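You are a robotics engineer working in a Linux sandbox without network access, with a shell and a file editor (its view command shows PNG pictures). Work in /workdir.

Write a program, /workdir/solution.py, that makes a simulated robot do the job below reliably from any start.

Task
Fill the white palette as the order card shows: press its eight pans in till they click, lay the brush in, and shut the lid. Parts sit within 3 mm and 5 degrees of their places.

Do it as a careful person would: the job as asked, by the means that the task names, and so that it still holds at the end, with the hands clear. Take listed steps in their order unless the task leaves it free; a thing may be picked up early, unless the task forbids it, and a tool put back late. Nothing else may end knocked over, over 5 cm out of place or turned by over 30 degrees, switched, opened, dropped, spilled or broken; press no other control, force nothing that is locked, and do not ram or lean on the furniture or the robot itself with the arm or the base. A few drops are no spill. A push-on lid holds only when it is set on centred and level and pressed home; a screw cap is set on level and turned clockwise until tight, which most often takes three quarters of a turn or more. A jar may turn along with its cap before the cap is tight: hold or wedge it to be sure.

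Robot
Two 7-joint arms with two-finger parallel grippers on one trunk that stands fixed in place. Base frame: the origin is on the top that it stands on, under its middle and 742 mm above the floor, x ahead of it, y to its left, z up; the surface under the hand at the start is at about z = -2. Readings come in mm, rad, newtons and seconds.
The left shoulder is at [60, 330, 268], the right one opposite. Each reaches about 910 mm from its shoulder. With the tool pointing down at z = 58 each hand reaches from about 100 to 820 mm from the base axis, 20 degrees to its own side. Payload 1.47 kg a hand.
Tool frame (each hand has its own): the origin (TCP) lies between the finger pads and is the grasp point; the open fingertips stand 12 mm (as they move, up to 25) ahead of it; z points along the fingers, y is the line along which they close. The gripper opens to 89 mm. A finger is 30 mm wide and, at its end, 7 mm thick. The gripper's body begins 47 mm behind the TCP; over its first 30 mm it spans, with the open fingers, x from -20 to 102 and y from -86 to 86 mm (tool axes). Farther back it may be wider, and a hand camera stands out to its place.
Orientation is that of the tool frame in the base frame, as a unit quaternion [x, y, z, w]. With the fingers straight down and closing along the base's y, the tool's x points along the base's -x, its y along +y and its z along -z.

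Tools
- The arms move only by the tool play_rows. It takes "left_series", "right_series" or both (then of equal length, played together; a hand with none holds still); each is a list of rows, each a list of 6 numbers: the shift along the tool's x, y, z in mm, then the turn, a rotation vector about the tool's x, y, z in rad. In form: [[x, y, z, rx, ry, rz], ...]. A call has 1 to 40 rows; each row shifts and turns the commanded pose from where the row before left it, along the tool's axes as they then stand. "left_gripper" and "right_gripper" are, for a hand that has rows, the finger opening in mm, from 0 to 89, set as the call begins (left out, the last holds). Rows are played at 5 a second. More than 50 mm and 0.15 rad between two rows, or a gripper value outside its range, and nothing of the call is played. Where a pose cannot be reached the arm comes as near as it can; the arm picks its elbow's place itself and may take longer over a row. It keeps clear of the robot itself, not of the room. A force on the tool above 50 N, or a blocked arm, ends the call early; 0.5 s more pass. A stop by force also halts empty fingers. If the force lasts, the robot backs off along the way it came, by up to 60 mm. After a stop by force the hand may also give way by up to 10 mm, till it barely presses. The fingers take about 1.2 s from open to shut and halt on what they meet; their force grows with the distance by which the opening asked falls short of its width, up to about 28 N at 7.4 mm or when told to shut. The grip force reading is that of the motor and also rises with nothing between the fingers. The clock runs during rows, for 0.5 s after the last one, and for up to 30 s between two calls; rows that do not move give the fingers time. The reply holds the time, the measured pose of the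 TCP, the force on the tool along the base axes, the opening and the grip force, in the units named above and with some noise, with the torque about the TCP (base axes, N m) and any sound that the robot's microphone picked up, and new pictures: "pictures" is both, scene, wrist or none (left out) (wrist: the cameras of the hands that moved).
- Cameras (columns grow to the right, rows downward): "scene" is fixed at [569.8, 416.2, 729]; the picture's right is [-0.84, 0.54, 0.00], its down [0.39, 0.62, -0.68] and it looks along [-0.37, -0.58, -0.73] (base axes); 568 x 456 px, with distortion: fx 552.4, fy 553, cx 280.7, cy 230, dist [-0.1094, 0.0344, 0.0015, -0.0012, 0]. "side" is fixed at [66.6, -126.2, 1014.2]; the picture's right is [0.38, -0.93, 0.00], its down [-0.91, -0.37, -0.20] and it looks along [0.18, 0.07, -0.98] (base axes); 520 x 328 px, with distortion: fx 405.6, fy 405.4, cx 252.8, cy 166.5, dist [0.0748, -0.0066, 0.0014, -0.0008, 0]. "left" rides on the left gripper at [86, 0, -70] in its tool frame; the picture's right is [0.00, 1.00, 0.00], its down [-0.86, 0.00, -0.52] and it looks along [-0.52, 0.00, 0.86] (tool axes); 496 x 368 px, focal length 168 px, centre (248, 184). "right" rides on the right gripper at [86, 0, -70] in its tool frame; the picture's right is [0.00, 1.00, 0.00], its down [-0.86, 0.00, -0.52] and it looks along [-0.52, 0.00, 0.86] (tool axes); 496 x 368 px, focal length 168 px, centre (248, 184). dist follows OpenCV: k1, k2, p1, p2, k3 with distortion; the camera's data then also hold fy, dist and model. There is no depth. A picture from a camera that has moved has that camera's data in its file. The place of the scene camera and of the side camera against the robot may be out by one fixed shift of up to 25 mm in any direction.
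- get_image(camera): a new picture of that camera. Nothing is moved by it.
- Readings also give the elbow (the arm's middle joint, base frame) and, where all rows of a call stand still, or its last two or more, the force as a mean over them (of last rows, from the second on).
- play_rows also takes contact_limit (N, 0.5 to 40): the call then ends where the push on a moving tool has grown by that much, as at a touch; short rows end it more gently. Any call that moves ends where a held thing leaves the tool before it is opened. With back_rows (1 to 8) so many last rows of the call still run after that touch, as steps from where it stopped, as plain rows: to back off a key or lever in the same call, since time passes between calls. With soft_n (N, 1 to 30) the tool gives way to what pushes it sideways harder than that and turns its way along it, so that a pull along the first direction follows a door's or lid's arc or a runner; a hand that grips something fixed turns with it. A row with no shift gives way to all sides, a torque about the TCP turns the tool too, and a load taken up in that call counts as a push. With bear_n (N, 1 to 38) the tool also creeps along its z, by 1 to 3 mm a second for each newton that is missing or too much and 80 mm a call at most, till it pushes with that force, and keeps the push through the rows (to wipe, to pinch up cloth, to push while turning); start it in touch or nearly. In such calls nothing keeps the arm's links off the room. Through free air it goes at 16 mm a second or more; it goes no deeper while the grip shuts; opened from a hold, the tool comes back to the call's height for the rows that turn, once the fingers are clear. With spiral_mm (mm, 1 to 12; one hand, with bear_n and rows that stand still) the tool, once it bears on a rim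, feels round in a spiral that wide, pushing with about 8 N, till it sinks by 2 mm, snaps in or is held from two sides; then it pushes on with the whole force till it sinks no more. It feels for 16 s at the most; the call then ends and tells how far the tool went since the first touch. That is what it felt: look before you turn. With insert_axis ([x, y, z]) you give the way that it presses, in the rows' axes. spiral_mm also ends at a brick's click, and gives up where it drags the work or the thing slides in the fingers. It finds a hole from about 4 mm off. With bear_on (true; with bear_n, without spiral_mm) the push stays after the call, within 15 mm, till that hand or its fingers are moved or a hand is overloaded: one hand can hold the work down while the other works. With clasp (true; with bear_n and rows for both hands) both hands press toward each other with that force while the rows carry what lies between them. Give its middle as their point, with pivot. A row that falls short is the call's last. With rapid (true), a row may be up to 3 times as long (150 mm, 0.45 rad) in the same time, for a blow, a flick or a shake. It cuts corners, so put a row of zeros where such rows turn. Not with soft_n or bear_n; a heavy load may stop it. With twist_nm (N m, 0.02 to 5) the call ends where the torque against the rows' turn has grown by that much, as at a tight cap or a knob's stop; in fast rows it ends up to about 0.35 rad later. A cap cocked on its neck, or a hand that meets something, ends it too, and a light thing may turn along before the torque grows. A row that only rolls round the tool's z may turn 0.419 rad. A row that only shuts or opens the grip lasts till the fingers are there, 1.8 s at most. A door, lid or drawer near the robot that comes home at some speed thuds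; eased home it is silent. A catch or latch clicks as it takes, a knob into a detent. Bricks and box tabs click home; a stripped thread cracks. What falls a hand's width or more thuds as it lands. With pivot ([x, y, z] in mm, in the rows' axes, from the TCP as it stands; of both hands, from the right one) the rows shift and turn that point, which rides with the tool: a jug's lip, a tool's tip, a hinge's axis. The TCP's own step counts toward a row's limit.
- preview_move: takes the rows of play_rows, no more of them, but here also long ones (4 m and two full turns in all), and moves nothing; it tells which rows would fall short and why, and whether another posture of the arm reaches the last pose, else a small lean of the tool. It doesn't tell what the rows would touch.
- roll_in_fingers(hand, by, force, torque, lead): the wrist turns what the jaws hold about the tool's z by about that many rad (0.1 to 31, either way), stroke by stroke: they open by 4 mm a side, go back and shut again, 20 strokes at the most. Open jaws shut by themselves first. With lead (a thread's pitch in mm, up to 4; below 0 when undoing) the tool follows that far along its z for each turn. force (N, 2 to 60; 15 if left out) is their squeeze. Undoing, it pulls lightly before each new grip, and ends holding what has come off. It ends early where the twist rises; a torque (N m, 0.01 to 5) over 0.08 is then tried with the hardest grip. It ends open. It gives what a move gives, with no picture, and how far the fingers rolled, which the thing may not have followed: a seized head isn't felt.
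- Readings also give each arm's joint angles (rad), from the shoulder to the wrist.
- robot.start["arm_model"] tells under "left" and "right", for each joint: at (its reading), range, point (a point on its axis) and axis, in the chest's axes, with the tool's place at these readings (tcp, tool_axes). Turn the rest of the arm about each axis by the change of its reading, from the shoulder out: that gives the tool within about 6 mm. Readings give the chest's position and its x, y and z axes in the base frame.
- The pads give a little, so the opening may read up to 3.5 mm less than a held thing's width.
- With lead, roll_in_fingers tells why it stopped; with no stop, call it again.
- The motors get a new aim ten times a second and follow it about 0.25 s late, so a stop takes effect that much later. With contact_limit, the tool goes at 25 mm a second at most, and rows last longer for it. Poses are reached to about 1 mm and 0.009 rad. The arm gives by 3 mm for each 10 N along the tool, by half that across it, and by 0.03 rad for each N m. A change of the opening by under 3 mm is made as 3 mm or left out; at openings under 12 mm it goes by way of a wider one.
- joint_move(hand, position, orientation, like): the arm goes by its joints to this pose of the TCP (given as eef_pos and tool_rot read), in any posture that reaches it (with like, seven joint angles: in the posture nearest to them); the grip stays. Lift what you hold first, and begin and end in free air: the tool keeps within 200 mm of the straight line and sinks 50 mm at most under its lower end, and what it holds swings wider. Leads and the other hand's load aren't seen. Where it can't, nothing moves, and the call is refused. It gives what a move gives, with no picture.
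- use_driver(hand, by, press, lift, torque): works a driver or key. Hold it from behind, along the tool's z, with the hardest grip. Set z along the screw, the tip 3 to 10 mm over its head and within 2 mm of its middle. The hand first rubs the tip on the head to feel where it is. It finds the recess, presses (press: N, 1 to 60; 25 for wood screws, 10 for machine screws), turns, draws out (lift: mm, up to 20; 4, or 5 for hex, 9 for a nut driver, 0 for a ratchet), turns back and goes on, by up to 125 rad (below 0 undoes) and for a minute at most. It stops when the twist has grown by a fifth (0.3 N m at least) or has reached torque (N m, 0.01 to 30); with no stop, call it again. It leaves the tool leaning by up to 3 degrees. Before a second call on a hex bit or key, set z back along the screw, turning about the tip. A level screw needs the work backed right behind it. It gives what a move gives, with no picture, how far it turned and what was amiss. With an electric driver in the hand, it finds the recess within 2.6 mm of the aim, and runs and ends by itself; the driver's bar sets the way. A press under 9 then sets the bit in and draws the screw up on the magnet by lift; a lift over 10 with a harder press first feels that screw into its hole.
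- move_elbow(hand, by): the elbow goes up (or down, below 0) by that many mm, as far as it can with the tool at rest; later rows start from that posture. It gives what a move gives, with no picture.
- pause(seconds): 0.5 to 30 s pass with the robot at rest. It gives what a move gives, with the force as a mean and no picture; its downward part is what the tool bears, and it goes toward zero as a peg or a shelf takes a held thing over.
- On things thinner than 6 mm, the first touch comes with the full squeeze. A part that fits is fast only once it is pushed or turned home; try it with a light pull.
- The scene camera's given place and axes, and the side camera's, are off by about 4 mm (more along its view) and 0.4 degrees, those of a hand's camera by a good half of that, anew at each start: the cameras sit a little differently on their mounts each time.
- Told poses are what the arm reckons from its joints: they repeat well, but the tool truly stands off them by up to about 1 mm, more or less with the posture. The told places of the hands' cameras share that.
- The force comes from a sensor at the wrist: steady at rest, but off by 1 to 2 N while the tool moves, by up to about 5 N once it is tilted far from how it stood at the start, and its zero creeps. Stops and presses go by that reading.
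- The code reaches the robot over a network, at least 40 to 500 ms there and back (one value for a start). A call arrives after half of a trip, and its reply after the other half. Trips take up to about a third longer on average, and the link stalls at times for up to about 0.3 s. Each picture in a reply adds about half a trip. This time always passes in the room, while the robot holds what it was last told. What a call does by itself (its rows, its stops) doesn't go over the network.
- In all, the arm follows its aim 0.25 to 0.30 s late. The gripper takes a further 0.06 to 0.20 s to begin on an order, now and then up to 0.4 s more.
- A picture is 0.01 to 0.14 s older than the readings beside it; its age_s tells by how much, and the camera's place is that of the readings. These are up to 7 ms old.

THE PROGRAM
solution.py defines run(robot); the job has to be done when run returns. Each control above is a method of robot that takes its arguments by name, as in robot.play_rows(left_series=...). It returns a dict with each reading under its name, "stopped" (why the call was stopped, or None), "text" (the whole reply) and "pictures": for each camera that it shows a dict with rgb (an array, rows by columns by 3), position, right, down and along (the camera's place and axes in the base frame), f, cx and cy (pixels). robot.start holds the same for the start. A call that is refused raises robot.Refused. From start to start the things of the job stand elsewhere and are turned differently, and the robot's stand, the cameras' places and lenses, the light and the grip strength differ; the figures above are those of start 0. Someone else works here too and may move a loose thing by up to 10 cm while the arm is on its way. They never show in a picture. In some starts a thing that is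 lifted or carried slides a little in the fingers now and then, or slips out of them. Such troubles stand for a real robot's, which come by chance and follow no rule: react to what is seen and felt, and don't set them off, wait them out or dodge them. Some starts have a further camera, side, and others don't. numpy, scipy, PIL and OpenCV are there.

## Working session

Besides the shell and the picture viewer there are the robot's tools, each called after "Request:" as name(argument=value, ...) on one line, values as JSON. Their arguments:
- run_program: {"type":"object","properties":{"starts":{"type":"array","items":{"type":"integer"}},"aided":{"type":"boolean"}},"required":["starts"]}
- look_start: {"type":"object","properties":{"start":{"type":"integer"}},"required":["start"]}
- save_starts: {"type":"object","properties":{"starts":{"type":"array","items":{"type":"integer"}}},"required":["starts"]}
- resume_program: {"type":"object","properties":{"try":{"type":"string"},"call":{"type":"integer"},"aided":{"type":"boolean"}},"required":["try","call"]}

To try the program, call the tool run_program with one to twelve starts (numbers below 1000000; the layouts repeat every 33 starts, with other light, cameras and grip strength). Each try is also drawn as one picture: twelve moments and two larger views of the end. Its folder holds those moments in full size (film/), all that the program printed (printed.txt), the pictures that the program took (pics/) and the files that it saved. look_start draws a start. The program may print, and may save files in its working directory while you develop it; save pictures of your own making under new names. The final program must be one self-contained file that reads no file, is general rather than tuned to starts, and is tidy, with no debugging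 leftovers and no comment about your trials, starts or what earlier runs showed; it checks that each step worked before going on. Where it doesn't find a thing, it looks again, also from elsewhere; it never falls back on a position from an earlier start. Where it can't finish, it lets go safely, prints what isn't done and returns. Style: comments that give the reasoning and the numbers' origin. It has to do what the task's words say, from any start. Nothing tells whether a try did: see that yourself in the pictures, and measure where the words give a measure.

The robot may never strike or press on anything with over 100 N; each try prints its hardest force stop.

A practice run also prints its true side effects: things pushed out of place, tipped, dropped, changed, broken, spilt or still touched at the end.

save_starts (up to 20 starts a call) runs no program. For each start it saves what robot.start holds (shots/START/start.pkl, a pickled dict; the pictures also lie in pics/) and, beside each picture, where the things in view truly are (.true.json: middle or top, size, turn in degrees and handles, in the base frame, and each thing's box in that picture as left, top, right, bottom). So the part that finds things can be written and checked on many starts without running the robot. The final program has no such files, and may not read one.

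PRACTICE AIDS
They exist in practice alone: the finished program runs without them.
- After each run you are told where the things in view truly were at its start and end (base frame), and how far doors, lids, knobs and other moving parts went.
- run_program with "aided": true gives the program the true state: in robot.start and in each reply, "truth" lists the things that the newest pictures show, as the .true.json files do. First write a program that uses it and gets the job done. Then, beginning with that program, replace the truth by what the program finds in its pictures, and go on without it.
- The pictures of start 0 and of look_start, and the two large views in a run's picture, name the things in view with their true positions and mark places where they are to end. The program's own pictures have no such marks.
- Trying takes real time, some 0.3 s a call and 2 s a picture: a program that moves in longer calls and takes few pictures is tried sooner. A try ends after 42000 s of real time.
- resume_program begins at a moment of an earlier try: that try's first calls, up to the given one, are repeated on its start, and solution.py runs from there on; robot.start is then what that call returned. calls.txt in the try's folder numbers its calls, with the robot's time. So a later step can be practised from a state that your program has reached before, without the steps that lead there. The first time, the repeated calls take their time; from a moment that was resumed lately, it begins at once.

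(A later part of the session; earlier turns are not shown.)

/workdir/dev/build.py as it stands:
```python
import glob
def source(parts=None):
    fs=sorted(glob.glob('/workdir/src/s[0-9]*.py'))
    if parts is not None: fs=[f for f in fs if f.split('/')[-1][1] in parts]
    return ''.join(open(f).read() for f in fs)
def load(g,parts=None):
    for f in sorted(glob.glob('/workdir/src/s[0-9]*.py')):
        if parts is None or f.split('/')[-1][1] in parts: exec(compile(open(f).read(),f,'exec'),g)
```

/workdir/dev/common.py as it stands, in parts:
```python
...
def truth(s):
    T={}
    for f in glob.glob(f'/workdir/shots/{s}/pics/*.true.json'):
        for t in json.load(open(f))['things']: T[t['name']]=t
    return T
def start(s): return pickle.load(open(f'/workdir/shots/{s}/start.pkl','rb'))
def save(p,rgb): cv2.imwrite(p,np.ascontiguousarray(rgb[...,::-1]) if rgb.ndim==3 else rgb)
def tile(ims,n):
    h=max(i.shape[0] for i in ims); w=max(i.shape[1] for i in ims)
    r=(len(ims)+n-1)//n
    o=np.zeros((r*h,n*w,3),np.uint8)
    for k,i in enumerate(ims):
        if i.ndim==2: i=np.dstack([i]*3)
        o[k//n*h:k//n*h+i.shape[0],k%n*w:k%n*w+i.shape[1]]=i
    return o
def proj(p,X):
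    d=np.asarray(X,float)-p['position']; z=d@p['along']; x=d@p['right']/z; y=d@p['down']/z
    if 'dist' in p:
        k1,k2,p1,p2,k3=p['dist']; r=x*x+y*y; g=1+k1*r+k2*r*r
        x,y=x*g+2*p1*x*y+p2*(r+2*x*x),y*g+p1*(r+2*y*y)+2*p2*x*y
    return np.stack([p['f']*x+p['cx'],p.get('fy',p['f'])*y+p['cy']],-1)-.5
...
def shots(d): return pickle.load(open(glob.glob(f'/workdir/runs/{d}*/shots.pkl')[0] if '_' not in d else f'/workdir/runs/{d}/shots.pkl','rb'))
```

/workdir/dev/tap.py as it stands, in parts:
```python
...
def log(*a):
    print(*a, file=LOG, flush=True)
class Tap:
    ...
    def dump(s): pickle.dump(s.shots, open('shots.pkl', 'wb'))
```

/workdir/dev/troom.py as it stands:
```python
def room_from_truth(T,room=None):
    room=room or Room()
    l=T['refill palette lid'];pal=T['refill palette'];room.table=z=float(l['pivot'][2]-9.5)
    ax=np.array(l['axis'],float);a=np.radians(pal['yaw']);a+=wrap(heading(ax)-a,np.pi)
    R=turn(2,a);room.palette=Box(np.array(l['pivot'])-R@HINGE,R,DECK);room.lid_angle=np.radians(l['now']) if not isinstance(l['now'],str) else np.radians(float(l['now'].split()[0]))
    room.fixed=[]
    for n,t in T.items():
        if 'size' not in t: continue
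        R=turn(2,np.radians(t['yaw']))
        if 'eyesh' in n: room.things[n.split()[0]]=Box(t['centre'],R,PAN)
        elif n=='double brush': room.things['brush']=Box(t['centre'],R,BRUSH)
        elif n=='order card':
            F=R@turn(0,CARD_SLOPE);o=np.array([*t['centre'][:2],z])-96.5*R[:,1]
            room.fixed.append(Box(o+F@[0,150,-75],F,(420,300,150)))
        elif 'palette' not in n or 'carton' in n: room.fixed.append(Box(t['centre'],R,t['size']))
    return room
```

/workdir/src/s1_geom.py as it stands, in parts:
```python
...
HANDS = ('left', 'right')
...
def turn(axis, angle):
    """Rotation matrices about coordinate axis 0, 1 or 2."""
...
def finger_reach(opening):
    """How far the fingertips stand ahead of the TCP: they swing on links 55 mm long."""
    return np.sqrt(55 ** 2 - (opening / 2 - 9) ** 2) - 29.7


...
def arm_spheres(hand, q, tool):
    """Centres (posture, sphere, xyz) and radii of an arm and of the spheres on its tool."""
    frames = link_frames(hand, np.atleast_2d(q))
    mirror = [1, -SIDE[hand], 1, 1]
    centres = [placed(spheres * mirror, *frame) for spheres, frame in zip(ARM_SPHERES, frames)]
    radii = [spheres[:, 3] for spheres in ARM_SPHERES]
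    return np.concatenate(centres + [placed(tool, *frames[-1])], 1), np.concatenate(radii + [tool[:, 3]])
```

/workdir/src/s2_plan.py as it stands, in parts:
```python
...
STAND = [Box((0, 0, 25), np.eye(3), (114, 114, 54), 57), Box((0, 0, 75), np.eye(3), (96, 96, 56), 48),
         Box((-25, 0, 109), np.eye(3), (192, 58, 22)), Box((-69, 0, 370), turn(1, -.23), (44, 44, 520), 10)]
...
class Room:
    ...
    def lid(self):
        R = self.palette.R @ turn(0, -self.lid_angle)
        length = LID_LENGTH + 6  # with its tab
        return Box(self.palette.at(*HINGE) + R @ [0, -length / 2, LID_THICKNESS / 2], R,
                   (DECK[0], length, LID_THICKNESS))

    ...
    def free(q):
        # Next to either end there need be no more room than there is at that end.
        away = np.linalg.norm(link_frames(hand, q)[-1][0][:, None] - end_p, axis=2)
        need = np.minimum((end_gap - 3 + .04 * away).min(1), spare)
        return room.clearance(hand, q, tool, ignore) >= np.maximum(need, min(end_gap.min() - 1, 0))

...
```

View /workdir/tmp/a.png

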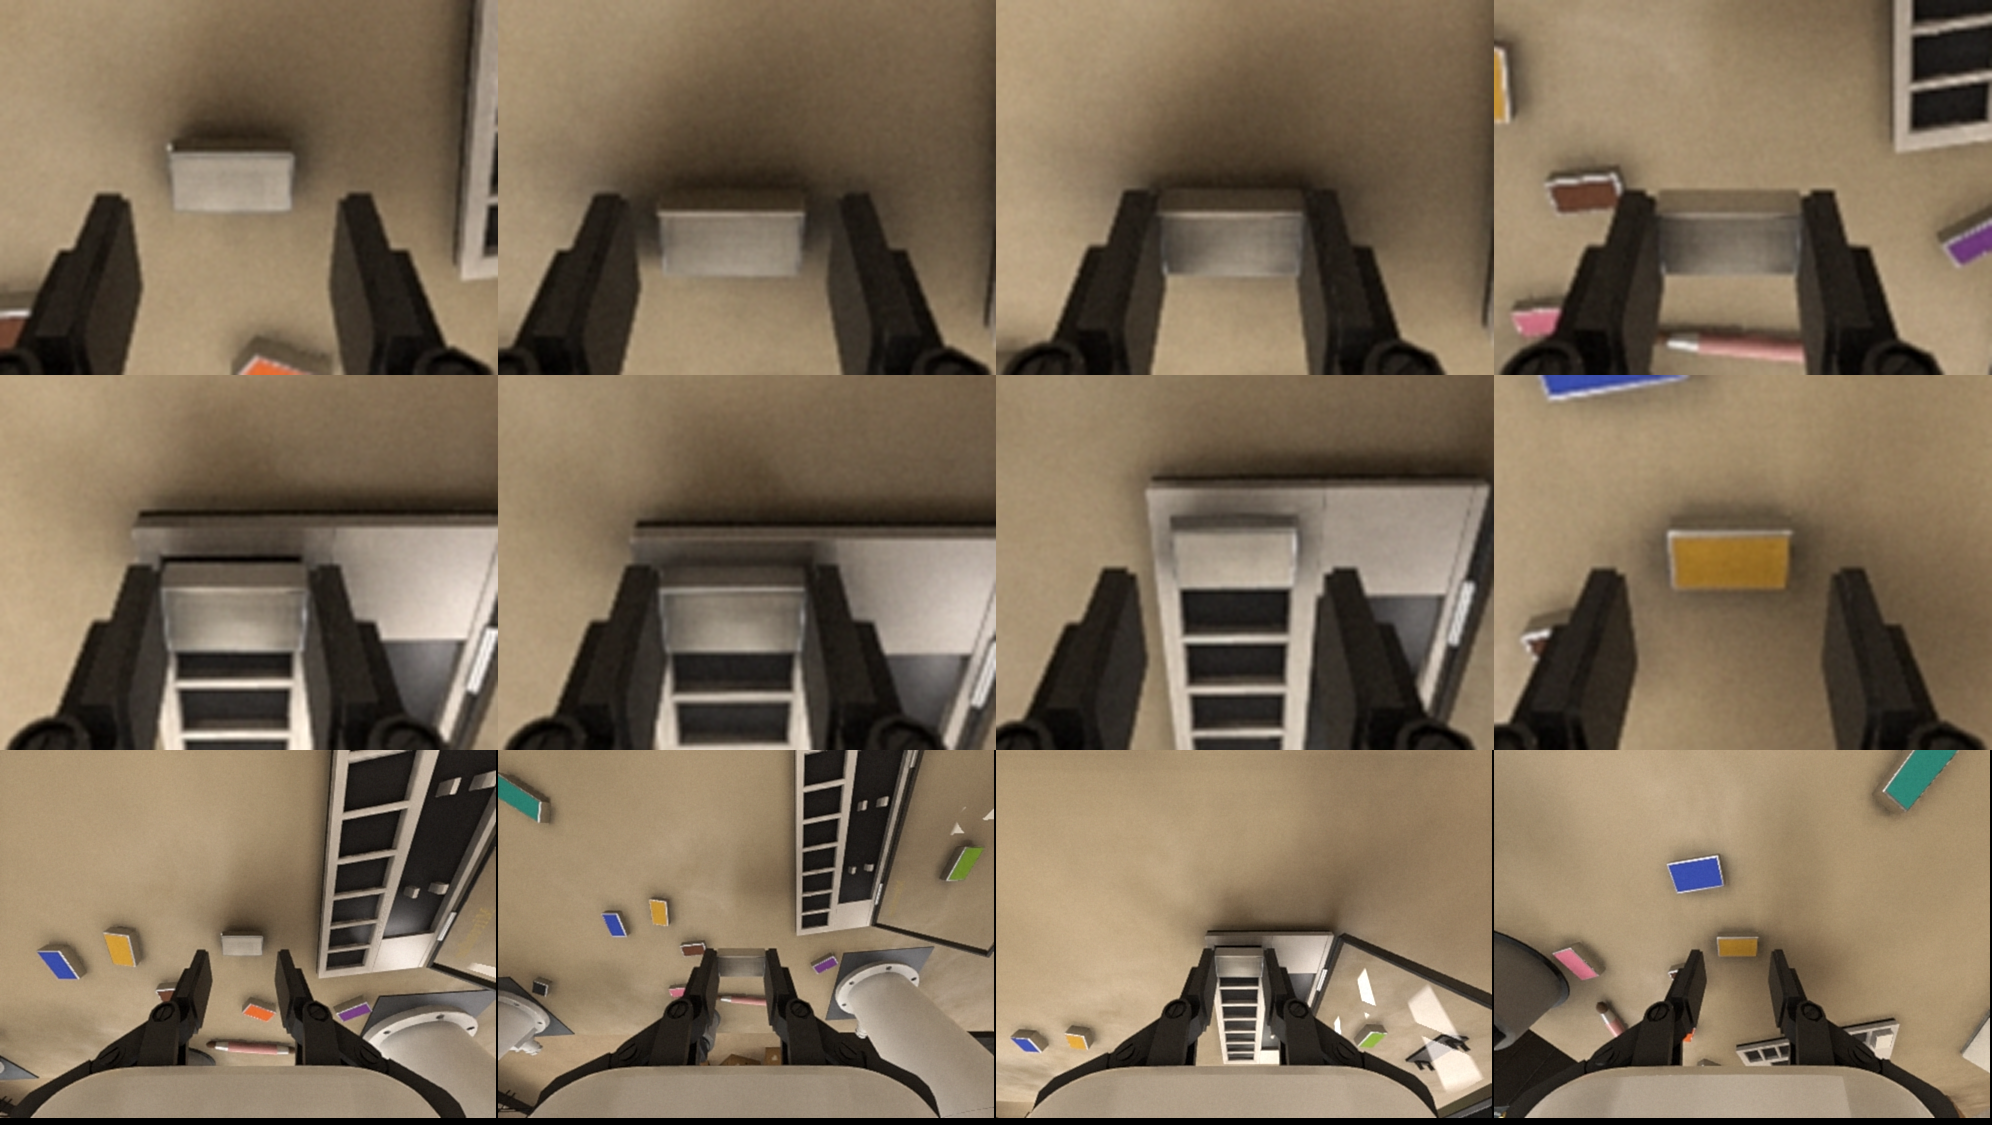

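```bash
cd /workdir/src && cat > s4_view.py <<'E'


# =============================================================================================
# Vision: pictures, and outlines fitted to them
# =============================================================================================
CORNERS = np.array(list(itertools.product((-.5, .5), repeat=3)))
RING = turn(2, np.linspace(0, 2 * np.pi, 16, endpoint=False))[:, :, 0]
BALL = np.concatenate([np.roll(RING, k, axis=1) for k in range(3)])


def hull_points(box):
    if not box.rounding:
        return box.p + (CORNERS * box.size) @ box.R.T
    core = CORNERS * (box.size - [2 * box.rounding, 2 * box.rounding, 0])
    return box.p + (core[:, None] + RING * box.rounding).reshape(-1, 3) @ box.R.T


def grid(origin, first, second, first_ticks, second_ticks):
    """Points of a plane; rows run along the second axis, columns along the first."""
    return origin + first_ticks[None, :, None] * first + second_ticks[:, None, None] * second


class View:
    """A hand camera's picture, with the pixels marked in which the robot itself is seen."""

    def __init__(self, picture, tool_pose, opening, camera_error, posture):
        self.rgb = picture['rgb'].astype(np.float32)
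        self.p, self.R = tool_pose
        self.opening = opening
        self.origin = np.array(picture['position']) + self.R @ camera_error
        self.axes = np.array([picture['right'], picture['down'], picture['along']]).T
        self.f, self.centre = picture['f'], np.array([picture['cx'], picture['cy']]) - .5
        self.free = np.ones(self.rgb.shape[:2], np.float32)
        y, z = opening / 2, finger_reach(opening)
        for side in (1, -1):
            tip, finger, knuckle, body = [self.p + (CORNERS * size + middle) * [1, side, 1] @ self.R.T for middle, size in (
                ((0, y + 3, z - 7), (32, 9, 16)), ((0, y + 5, z - 28), (33, 14, 28)),
                ((0, y + 19, z - 56), (30, 38, 30)), ((0, 45, -59), (46, 90, 26)))]
            for part in (tip, finger, knuckle, body):
                self.cover(self.free, part)
        for hand in HANDS:
            centres, radii = arm_spheres(hand, posture[hand], np.zeros((0, 4)))
            for centre, radius in zip(centres[0], radii):
                if (centre - self.origin) @ self.axes[:, 2] > radius / 2:
                    self.cover(self.free, centre + BALL * (radius + 3))
        for box in STAND:
            self.cover(self.free, hull_points(box))

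    def project(self, points):
        local = (points - self.origin) @ self.axes
        return self.centre + self.f * local[..., :2] / local[..., 2:].clip(2)

    def cover(self, mask, points):
        cv2.fillConvexPoly(mask, cv2.convexHull(self.project(points).round().astype(np.int32)), 0)

    def without(self, boxes):
        """The free pixels, less those that the boxes hide."""
        mask = self.free.copy()
        for box in boxes:
            self.cover(mask, hull_points(box))
        return mask

    def sample(self, image, points):
        return lookup(image, self.project(points))


def lookup(image, pixels):
    """The image's values at pixel positions of any shape; zero outside."""
    flat = pixels.astype(np.float32).reshape(-1, pixels.shape[-2], 2)
    return cv2.remap(image, flat, None, cv2.INTER_LINEAR).reshape(pixels.shape[:-1] + image.shape[2:])


def edge(a, b, bright, spacing=2.):
    """Points along an edge, short of its corners, as (point, direction, direction to the bright side)."""
    a, b = np.array(a, float), np.array(b, float)
    length = np.linalg.norm(b - a)
    along = (b - a) / length
    points = np.linspace(a + 2 * along, b - 2 * along, max(int(length / spacing), 2))
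    return np.stack(np.broadcast_arrays(points, along, np.array(bright, float)), 1)


def find_edges(view, grey, mask, edges, reach):
    """For each edge point the steepest rise across it within reach pixels: (pixel, normal, trust)."""
    at = view.project(edges[:, 0])
    normal = (view.project(edges[:, 0] + edges[:, 1]) - at)[:, ::-1] * [1, -1]
    normal /= np.linalg.norm(normal, axis=1, keepdims=True) + 1e-9
    normal *= np.sign(((view.project(edges[:, 0] + edges[:, 2]) - at) * normal).sum(1, keepdims=True))
    steps = np.arange(-reach - 1, reach + 1.1, .25)
    line = at[:, None] + steps[:, None] * normal[:, None]
    profile = lookup(grey, line)
    rise = profile[:, 6:] - profile[:, :-6]
    rows, peak = np.arange(len(at)), rise[:, 1:-1].argmax(1) + 1
    before, top, after = (rise[rows, peak + k] for k in (-1, 0, 1))
    fraction = ((before - after) / (2 * (before - 2 * top + after) - 1e-6)).clip(-1, 1)
    found = at + (steps[peak + 3] + .25 * fraction)[:, None] * normal
    contrast = top / (profile[rows, peak + 3] + 10)
    seen = lookup(mask, np.stack([at, found - 1.5 * normal, found + 1.5 * normal])).min(0) > .99
    return found, normal, np.where(seen, ((contrast - .03) / .15).clip(0, 1) * (top >= np.maximum(before, after)), np.nan)
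E
cd ../dev && cat > vc.py <<'E'
from common import *
import build,time,os; build.load(globals(),os.environ.get('PARTS','012345')); exec(open('/workdir/dev/troom.py').read())
np.set_printoptions(precision=2,suppress=True,linewidth=200)
def mkview(p,err=np.zeros(3)):
    h=p['cam'];st=p['state']
    return View(p,(np.array(st[h+'_eef_pos']),Rotation.from_quat(st[h+'_tool_rot']).as_matrix()),st[h+'_gripper_width'],np.array(err,float),{k:np.array(st[k+'_joint angles']) for k in HANDS})
def startshots(s):
    d=start(s);T=truth(s)
    return [dict(d['pictures'][h],cam=h,state=d,truth=T,n=0) for h in HANDS]
SURV=sorted(x.split('/')[-1] for x in glob.glob('/workdir/runs/009_*')+glob.glob('/workdir/runs/010_*'))
def handshots(r): return [p for p in shots(r) if p['cam'] in HANDS]
E
cat > /tmp/a.py <<'E'
exec(open('/workdir/dev/vc.py').read())
D={};TB=[]
groups=[startshots(s) for s in range(40)]+[handshots(r) for r in SURV]+[handshots('005_start0')[:2]]
for gi,S in enumerate(groups):
    room=room_from_truth(S[-1]['truth'])
    for p in S:
        v=mkview(p);m=v.without(room.fixed+[room.lid()])
        G=grid(np.array([0,0,room.table]),np.eye(3)[0],np.eye(3)[1],np.arange(50,430,8.),np.arange(-420,560,8.))
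        ok=v.sample(v.free,G)>.99
        if ok.sum()<200: continue
        tb=np.median(v.sample(v.rgb,G)[ok],0);TB.append(tb)
        for n,b in room.things.items():
            P=grid(b.at(0,0,5),b.R[:,0],b.R[:,1],np.arange(-3,3.1,1.5),np.arange(-6,6.1,3) if n!='brush' else np.array([0.]))
            d=(b.p-v.origin);dep=d@v.axes[:,2]
            if v.sample(m,P).min()<1 or (167.5/dep)**2*abs(d[2])/dep<.15: continue
            c=v.sample(v.rgb,P).reshape(-1,3)
            if c.std(0).max()>14: continue
            D.setdefault(n,[]).append(np.r_[np.median(c,0),tb])
TB=np.array(TB);print('table',np.percentile(TB,[0,50,100],axis=0),np.percentile(np.log(TB[:,[0,2]]/TB[:,1:2]),[0,50,100],axis=0))
im=np.full((800,1600,3),128,np.uint8)
for n,a in D.items():
    a=np.array(a);r=a[:,:3]/a[:,3:];print(n,len(a),np.median(r,0),'bright',np.percentile(r.mean(1),[0,5,50,95,100]))
    for x,c in zip(r,a):
        l=np.log(x+.1);cv2.circle(im,(int(400+250*(l[0]-l[1])),int(450-250*(l[2]-l[1]))),3,c[:3].tolist(),-1)
        cv2.circle(im,(int(1200+250*(l[0]-l[2])),int(300-300*l.mean())),3,c[:3].tolist(),-1)
cv2.circle(im,(400,450),5,(255,0,0));cv2.circle(im,(1200,271),5,(255,0,0))
S=handshots('005_start0');ims=[]
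for p in (S[4],handshots('010_start152')[-3],handshots('010_start131')[3]):
    v=mkview(p);o=p['rgb'].copy();cv2.drawContours(o,cv2.findContours((v.free<1).astype(np.uint8),cv2.RETR_LIST,1)[0],-1,(255,0,0));ims.append(o)
save('/workdir/tmp/a.png',np.concatenate([im[:,:1488],tile(ims,3)]))
pickle.dump(D,open('/workdir/tmp/col.pkl','wb'))
E
cd /workdir/dev; PYTHONPATH=. python3 /tmp/a.py
```

```text
Traceback (most recent call last):
  File "/tmp/a.py", line 1, in <module>
    exec(open('/workdir/dev/vc.py').read())
    ~~~~^^^^^^^^^^^^^^^^^^^^^^^^^^^^^^^^^^^
  File "<string>", line 1, in <module>
  File "/workdir/dev/common.py", line 1, in <module>
    import json,glob,pickle,numpy as np,cv2
ModuleNotFoundError: No module named 'cv2'
```

View /workdir/tmp/a.png

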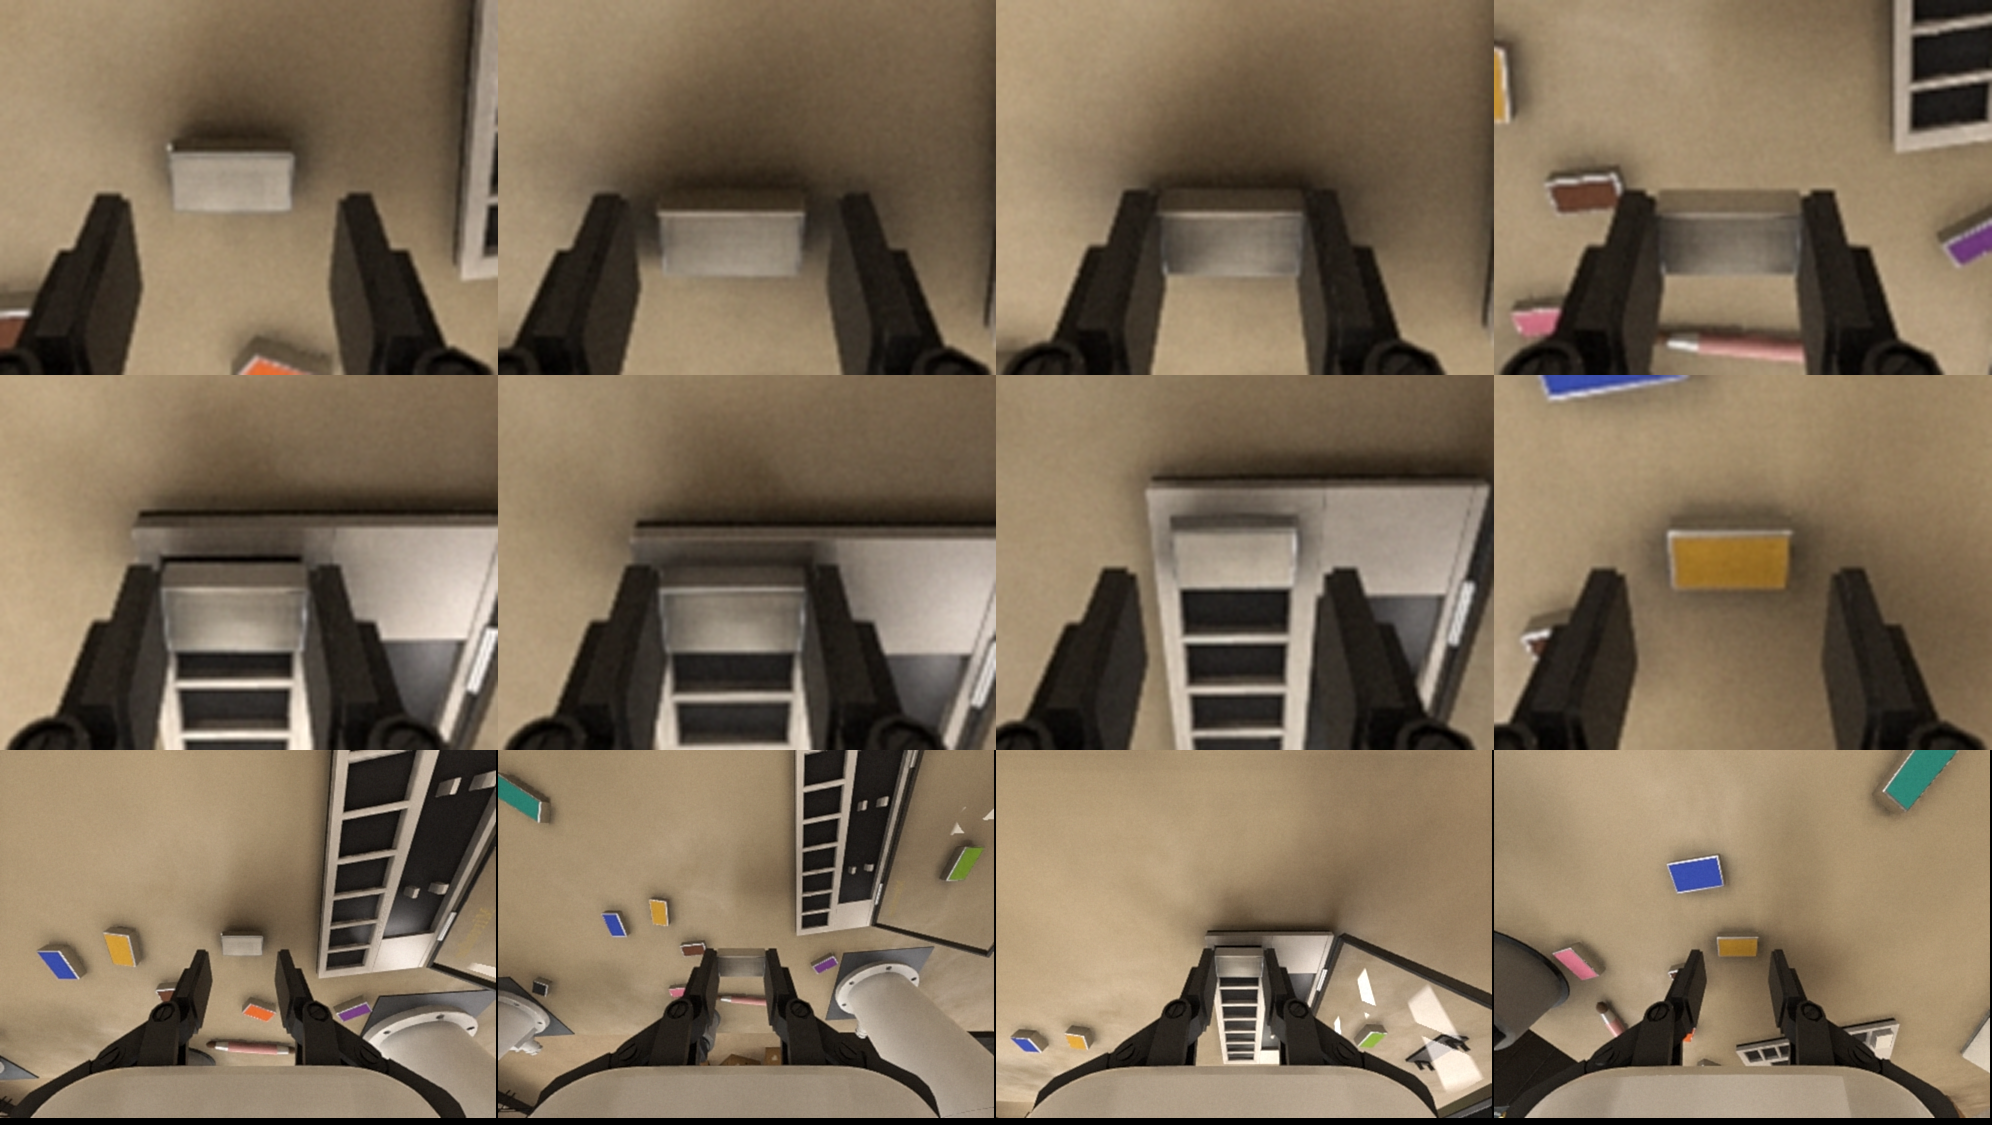

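```bash
cd /workdir/dev; sed -i '1i import sys; sys.path.insert(0,"/workdir/dev")' vc.py; rm -f ../tmp/a.png; python3 /tmp/a.py
```

```text
table [[137.22 106.61  81.8 ]
 [174.15 150.88 118.51]
 [239.44 199.58 156.59]] [[ 0.02 -0.36]
 [ 0.14 -0.23]
 [ 0.25 -0.05]]
teal 58 [0.29 0.91 1.03] bright [0.6  0.64 0.74 0.85 0.86]
green 45 [0.85 1.22 0.43] bright [0.73 0.74 0.84 0.98 1.03]
gold 46 [1.22 1.08 0.52] bright [0.77 0.87 0.93 1.   1.03]
blue 37 [0.35 0.53 1.47] bright [0.67 0.71 0.78 0.84 0.86]
white 40 [1.36 1.51 1.75] bright [1.01 1.32 1.55 1.76 1.93]
orange 51 [1.31 0.73 0.41] bright [0.69 0.71 0.81 0.93 1.  ]
brown 52 [0.63 0.46 0.41] bright [0.36 0.41 0.5  0.58 0.63]
pink 51 [1.36 0.92 1.32] bright [1.02 1.08 1.19 1.3  1.34]
black 38 [0.32 0.34 0.42] bright [0.28 0.3  0.36 0.44 0.66]
brush 45 [1.24 1.07 1.27] bright [0.98 0.99 1.2  1.37 1.68]
purple 36 [0.72 0.43 1.17] bright [0.58 0.67 0.77 0.9  0.93]
```

View /workdir/tmp/a.png

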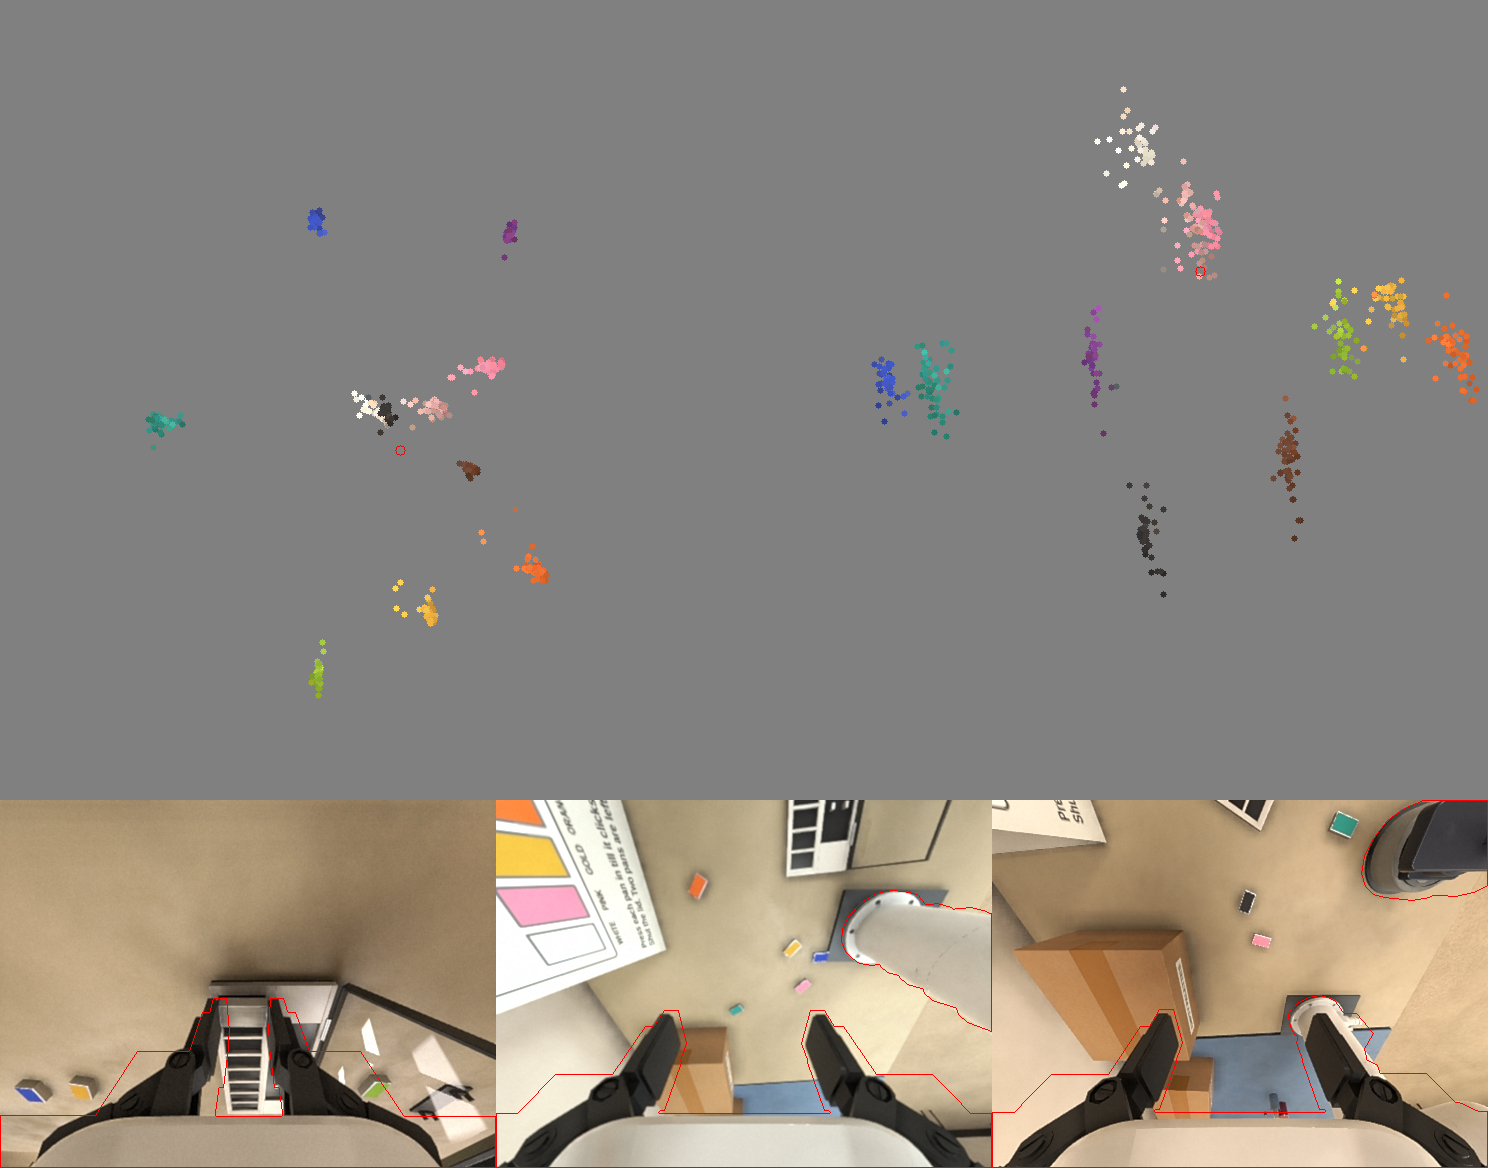

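```bash
cd /workdir/src && cat >> s4_view.py <<'E'


def fit_outline(sights, outline, start, leeway, reaches):
    """Parameters that lay outline(parameters, view) on the edges of the (view, grey, mask) sights.

    leeway says how far each may be expected to lie from its start. Also returns how many of the
    outline's points lie on an edge, and how many are in view.
    """
    x = np.array(start, float)
    for reach in reaches:
        found = [find_edges(view, grey, mask, outline(x, view), reach) for view, grey, mask in sights]
        trust = np.concatenate([edges[2] for edges in found])

        def misses(x):
            return np.concatenate([((view.project(outline(x, view)[:, 0]) - pixel) * normal).sum(1)
                                   for (view, _, _), (pixel, normal, _) in zip(sights, found)])

        for scale in (reach, reach / 3, reach / 4):
            weight = np.sqrt(np.nan_to_num(trust) / (1 + (misses(x) / scale) ** 2))
            x = least_squares(lambda x: np.r_[weight * misses(x), (x - start) / leeway], x, method='lm').x
    return x, ((abs(misses(x)) < .6) & (trust > .2)).sum(), np.isfinite(trust).sum()
E
cat > /tmp/a.py <<'E'
exec(open('/workdir/dev/vc.py').read())
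def fe(w):
    y,z=w/2,finger_reach(w)
    L=[edge((-14,y,z),(12,y,z),(0,0,1)),edge((-15,y,z-26),(-15,y,z),(-1,0,0)),edge((16,y+1,z),(16,y+7,z),(0,0,1),.7),edge((16,y+6,z-16),(16,y+6,z),(0,1,0),1.5)]
    g=np.concatenate([[i]*len(e) for i,e in enumerate(L)]);E=np.concatenate(L)
    return np.concatenate([E,E*[1,-1,1]]),np.r_[g,g]
def cal(p):
    v=mkview(p);E,g=fe(v.opening);grey=v.rgb.mean(2);one=np.ones_like(grey)
    def out(x,v):
        W=E@v.R.T;W[:,0]+=v.p-v.R@x;return W
    x,a,b=fit_outline([(v,grey,one)],out,np.zeros(3),30,(10,4,2,1.5))
    f,n,t=find_edges(v,grey,one,out(x,v),2);r=((f-v.project(out(x,v)[:,0]))*n).sum(1)
    return x,a/b,np.array([np.median(r[g==i]) for i in range(4)]),v.project(out(x,v)[:,0])
A=[]
for r in SURV[:5]:
    for h in HANDS:
        R=[cal(p) for p in handshots(r) if p['cam']==h];X=np.array([x[0] for x in R])
        print(r,h,np.median(X,0),X.std(0),np.array([x[1] for x in R]),np.median([x[2] for x in R],0))
R=[cal(p) for s in range(40) for p in startshots(s)];X=np.array([x[0] for x in R]);print(X.mean(0),X.std(0),abs(X).max(0))
for p in handshots('004_start0')[-9:]: x=cal(p);print(p['state']['right_gripper_width'],x[:3])
p=handshots('004_start0')[-8];x=cal(p);k=8;im=cv2.resize(p['rgb'][195:295,130:200],None,fx=k,fy=k,interpolation=cv2.INTER_CUBIC);im=(255*(im/255.)**.6).astype(np.uint8)
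for q in x[3]: cv2.circle(im,tuple(((q-[130,195]+.5)*k).astype(int)),2,(255,0,0),-1)
save('/workdir/tmp/a.png',im)
E
python3 /tmp/a.py
```

```text
009_start119 left [-0.56 -0.17  3.61] [0.15 0.18 0.14] [0.76 0.74 0.72 0.72 0.72] [ 0.45 -0.04 -1.59  0.23]
009_start119 right [-0.57  1.37 -0.43] [0.17 0.28 0.45] [0.51 0.75 0.69 0.81 0.67] [ 0.36 -0.1  -1.19  0.12]
009_start99 left [-0.38  0.69  0.41] [0.22 0.19 0.34] [0.47 0.68 0.57 0.56 0.66] [ 0.41  0.05 -1.13  0.6 ]
009_start99 right [-0.52 -1.66 -0.13] [0.25 0.15 0.22] [0.77 0.7  0.61 0.75 0.73] [ 0.37  0.09 -1.67  0.45]
010_start101 left [-3.56 -0.47  3.48] [0.23 0.2  0.25] [0.82 0.73 0.81 0.8  0.81 0.82] [ 0.2  -0.   -2.05  0.2 ]
010_start101 right [-2.37  1.31  2.8 ] [0.24 0.17 0.22] [0.78 0.8  0.67 0.64 0.8  0.77] [ 0.22  0.15 -1.77  0.33]
010_start104 left [-1.15 -0.47  2.55] [0.1  0.28 0.14] [0.55 0.67 0.8 ] [ 0.48 -0.08 -1.32  0.2 ]
010_start104 right [-2.78 -1.59  2.38] [0. 0. 0.] [0.58] [ 0.85 -0.01 -0.59  0.24]
010_start108 left [-0.51 -0.21  4.19] [0.17 0.27 0.32] [0.69 0.66 0.82 0.76 0.69 0.61] [ 0.45 -0.04 -1.52  0.3 ]
010_start108 right [-4.39  0.28  4.8 ] [0.21 0.11 0.14] [0.75 0.81 0.78 0.81 0.75 0.72] [ 0.2   0.11 -1.91  0.41]
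[-1.59  0.73  2.4 ] [2.11 1.37 2.49] [7.13 3.9  8.1 ]
49.9 (array([-6.02,  3.6 ,  5.97]), np.float64(0.7272727272727273), array([ 0.79, -0.03, -0.34,  0.47]))
40.0 (array([-6.45,  3.89,  6.64]), np.float64(0.7045454545454546), array([ 0.74, -0.01, -0.25,  0.34]))
34.1 (array([-5.99,  3.27,  6.68]), np.float64(0.7727272727272727), array([ 0.67,  0.  , -0.08,  0.37]))
27.9 (array([-6.67,  4.14,  7.35]), np.float64(0.8068181818181818), array([ 0.65,  0.01, -0.1 ,  0.28]))
20.1 (array([-7.01,  3.79,  7.54]), np.float64(0.9204545454545454), array([ 0.5 ,  0.1 , -0.18,  0.29]))
0.0 (array([ 0.2 , -0.55, -0.9 ]), np.float64(0.17045454545454544), array([-0.22,  0.24, -0.11,  0.1 ]))
45.0 (array([0.06, 3.1 , 2.76]), np.float64(0.7159090909090909), array([ 0.4 , -0.27, -1.4 ,  0.16]))
45.0 (array([0.14, 3.27, 2.57]), np.float64(0.7272727272727273), array([ 0.37, -0.3 , -1.44,  0.11]))
0.0 (array([0.2 , 3.21, 2.74]), np.float64(0.7159090909090909), array([ 0.38, -0.24, -1.42,  0.1 ]))
```

View /workdir/tmp/a.png

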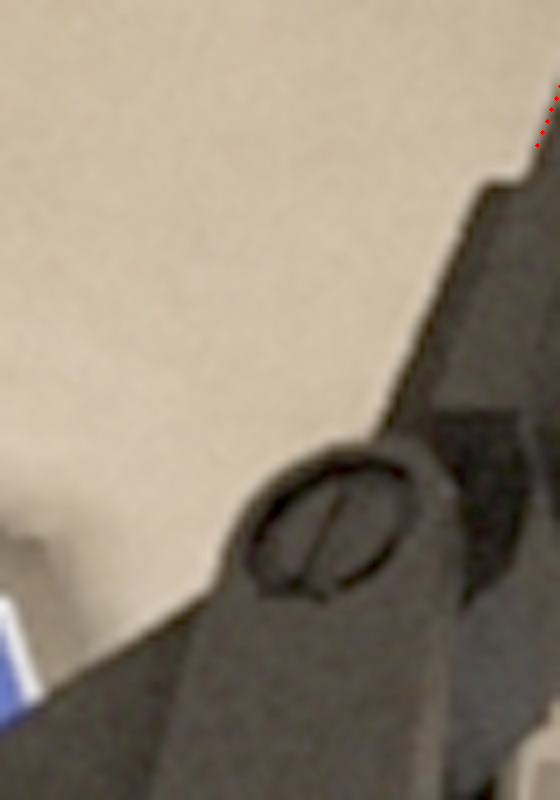

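```bash
cat > /tmp/a.py <<'E'
exec(open('/workdir/dev/vc.py').read())
def fe(w,G):
    yi,xp,zp,xt,zt,yo,xs,zs,ys=G
    y,z=w/2,finger_reach(w)
    def ed(a,b,br,n):
        a,b=np.array(a,float),np.array(b,float);return edge(a,b,br,np.linalg.norm(b-a)/(n+.5))
    L=[ed((-14,y+yi,z+zp),(12,y+yi,z+zp),(0,0,1),12),ed((-xp,y+yi,z-26),(-xp,y+yi,z-2),(-1,0,0),12),ed((xt,y+.5,z+zt),(xt,y+7,z+zt),(0,0,1),8),ed((xt,y+yo,z-16),(xt,y+yo,z),(0,1,0),8),
       ed((xs,y+6,z+zs),(xs,y+11,z+zs),(0,0,1),3),ed((xs,y+ys,z-33),(xs,y+ys,z-19),(0,1,0),8)]
    g=np.concatenate([[i]*len(e) for i,e in enumerate(L)]);E=np.concatenate(L)
    return np.concatenate([E,E*[1,-1,1]]),np.r_[g,g]
def world(v,x,G):
    W=fe(v.opening,G)[0]@v.R.T;W[:,0]+=v.p-v.R@x;return W
S4=handshots('004_start0');print([p['state']['right_gripper_width'] for p in S4])
groups=[[p] for s in range(40) for p in startshots(s)]+[[p for p in handshots(r) if p['cam']==h][1:4] for r in SURV for h in HANDS]+[S4[-11:-4]]
groups=[[(v:=mkview(p),v.rgb.mean(2),np.ones(v.rgb.shape[:2],np.float32)) for p in g] for g in groups if g]
G0=np.array([0,15,-1.5,16,0,6,16,-19,9.]);G=G0.copy()
for it in range(4):
    X=[];H=np.eye(9)*np.array([9,9,1,9,1,1,1,1,1.]);bb=-H@(G-G0);RR=[]
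    for g in groups:
        x,a,b=fit_outline(g,lambda x,v:world(v,x,G),np.zeros(3),30,(8,3,1.5));X.append(np.r_[x,a/b])
        F=[find_edges(*s,world(s[0],x,G),2) for s in g]
        res=lambda z:np.concatenate([((s[0].project(world(s[0],z[:3],z[3:])[:,0])-f[0])*f[1]).sum(1) for s,f in zip(g,F)])
        z=np.r_[x,G];r=res(z);J=np.array([(res(z+d*.01)-r)/.01 for d in np.eye(12)]).T
        w=np.nan_to_num(np.concatenate([f[2] for f in F]))/(1+(r/.7)**2);gi=fe(89,G)[1];RR.append([np.median(r[:len(gi)][gi==i]) for i in range(6)])
        A=J.T@(J*w[:,None]);c=-J.T@(w*r);A[:3,:3]+=np.eye(3)/3;c[:3]-=x/3
        K=A[3:,:3]@np.linalg.inv(A[:3,:3]);H+=A[3:,3:]-K@A[:3,3:];bb+=c[3:]-K@c[:3]
    X=np.array(X);print(G,X.mean(0),X.std(0),X[-1],np.median(RR,0),np.std(RR,0))
    G=G+np.linalg.solve(H,bb)
for s in groups[-1]: print(s[0].opening,fit_outline([s],lambda x,v:world(v,x,G),np.zeros(3),30,(8,3,1.5)))
print(np.sort(X[:,3])[:10],abs(X).max(0))
v=groups[-1][0][0];k=6;im=cv2.resize(v.rgb[180:280,100:200],None,fx=k,fy=k,interpolation=cv2.INTER_CUBIC);im=(255*(im.clip(0,255)/255.)**.6).astype(np.uint8)
for q in v.project(world(v,X[-1,:3],G)[:,0]): cv2.circle(im,tuple(((q-[100,180]+.5)*k).astype(int)),2,(255,0,0),-1)
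save('/workdir/tmp/a.png',im)
E
python3 /tmp/a.py
```

```text
[88.7, 88.7, 88.7, 45.3, 45.3, 45.3, 45.3, 88.7, 70.1, 49.9, 40.0, 34.1, 27.9, 20.1, 0.0, 45.0, 45.0, 0.0]
[  0.   15.   -1.5  16.    0.    6.   16.  -19.    9. ] [0.85 0.65 0.72 0.47] [1.93 1.27 2.44 0.07] [-3.79  3.74  3.05  0.44] [-0.23  1.51  0.32 -1.9  -1.14 -0.01] [0.25 0.36 0.4  0.36 0.72 0.38]
[  0.13  14.21  -1.68  15.47  -1.36   6.79  14.19 -18.69   9.67] [-0.22  0.65  0.09  0.7 ] [1.96 1.31 2.58 0.07] [-4.7   3.88  2.15  0.66] [-0.15  0.14  0.3  -1.03 -1.67  0.31] [0.12 0.16 0.32 0.31 0.5  0.31]
[  0.21  14.11  -1.47  16.04  -2.27   6.95  13.04 -17.09  10.41] [-0.19  0.65  0.01  0.83] [1.97 1.31 2.59 0.09] [-4.49  3.89  1.88  0.74] [-0.05 -0.03  0.11 -0.24 -1.78  0.15] [0.11 0.2  0.29 0.23 0.33 0.23]
[  0.22  14.12  -1.44  16.2   -2.54   6.95  12.02 -15.39  11.13] [-0.17  0.65 -0.02  0.84] [1.98 1.31 2.59 0.09] [-4.43  3.89  1.9   0.75] [-0.03 -0.03  0.03 -0.08 -1.75  0.06] [0.12 0.2  0.27 0.21 0.9  0.21]
88.7 (array([-1.64,  1.82, -2.19]), np.int64(42), np.int64(102))
70.1 (array([-4.12,  4.05,  1.31]), np.int64(89), np.int64(102))
49.9 (array([-4.55,  3.66,  1.96]), np.int64(87), np.int64(102))
40.0 (array([-4.64,  3.96,  2.1 ]), np.int64(84), np.int64(102))
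34.1 (array([-3.96,  3.36,  1.83]), np.int64(85), np.int64(102))
27.9 (array([-4.17,  4.27,  1.77]), np.int64(84), np.int64(102))
20.1 (array([-3.99,  3.94,  1.38]), np.int64(86), np.int64(102))
[0.4  0.52 0.62 0.66 0.66 0.67 0.71 0.71 0.73 0.73] [5.6  3.92 6.54 0.93]
```

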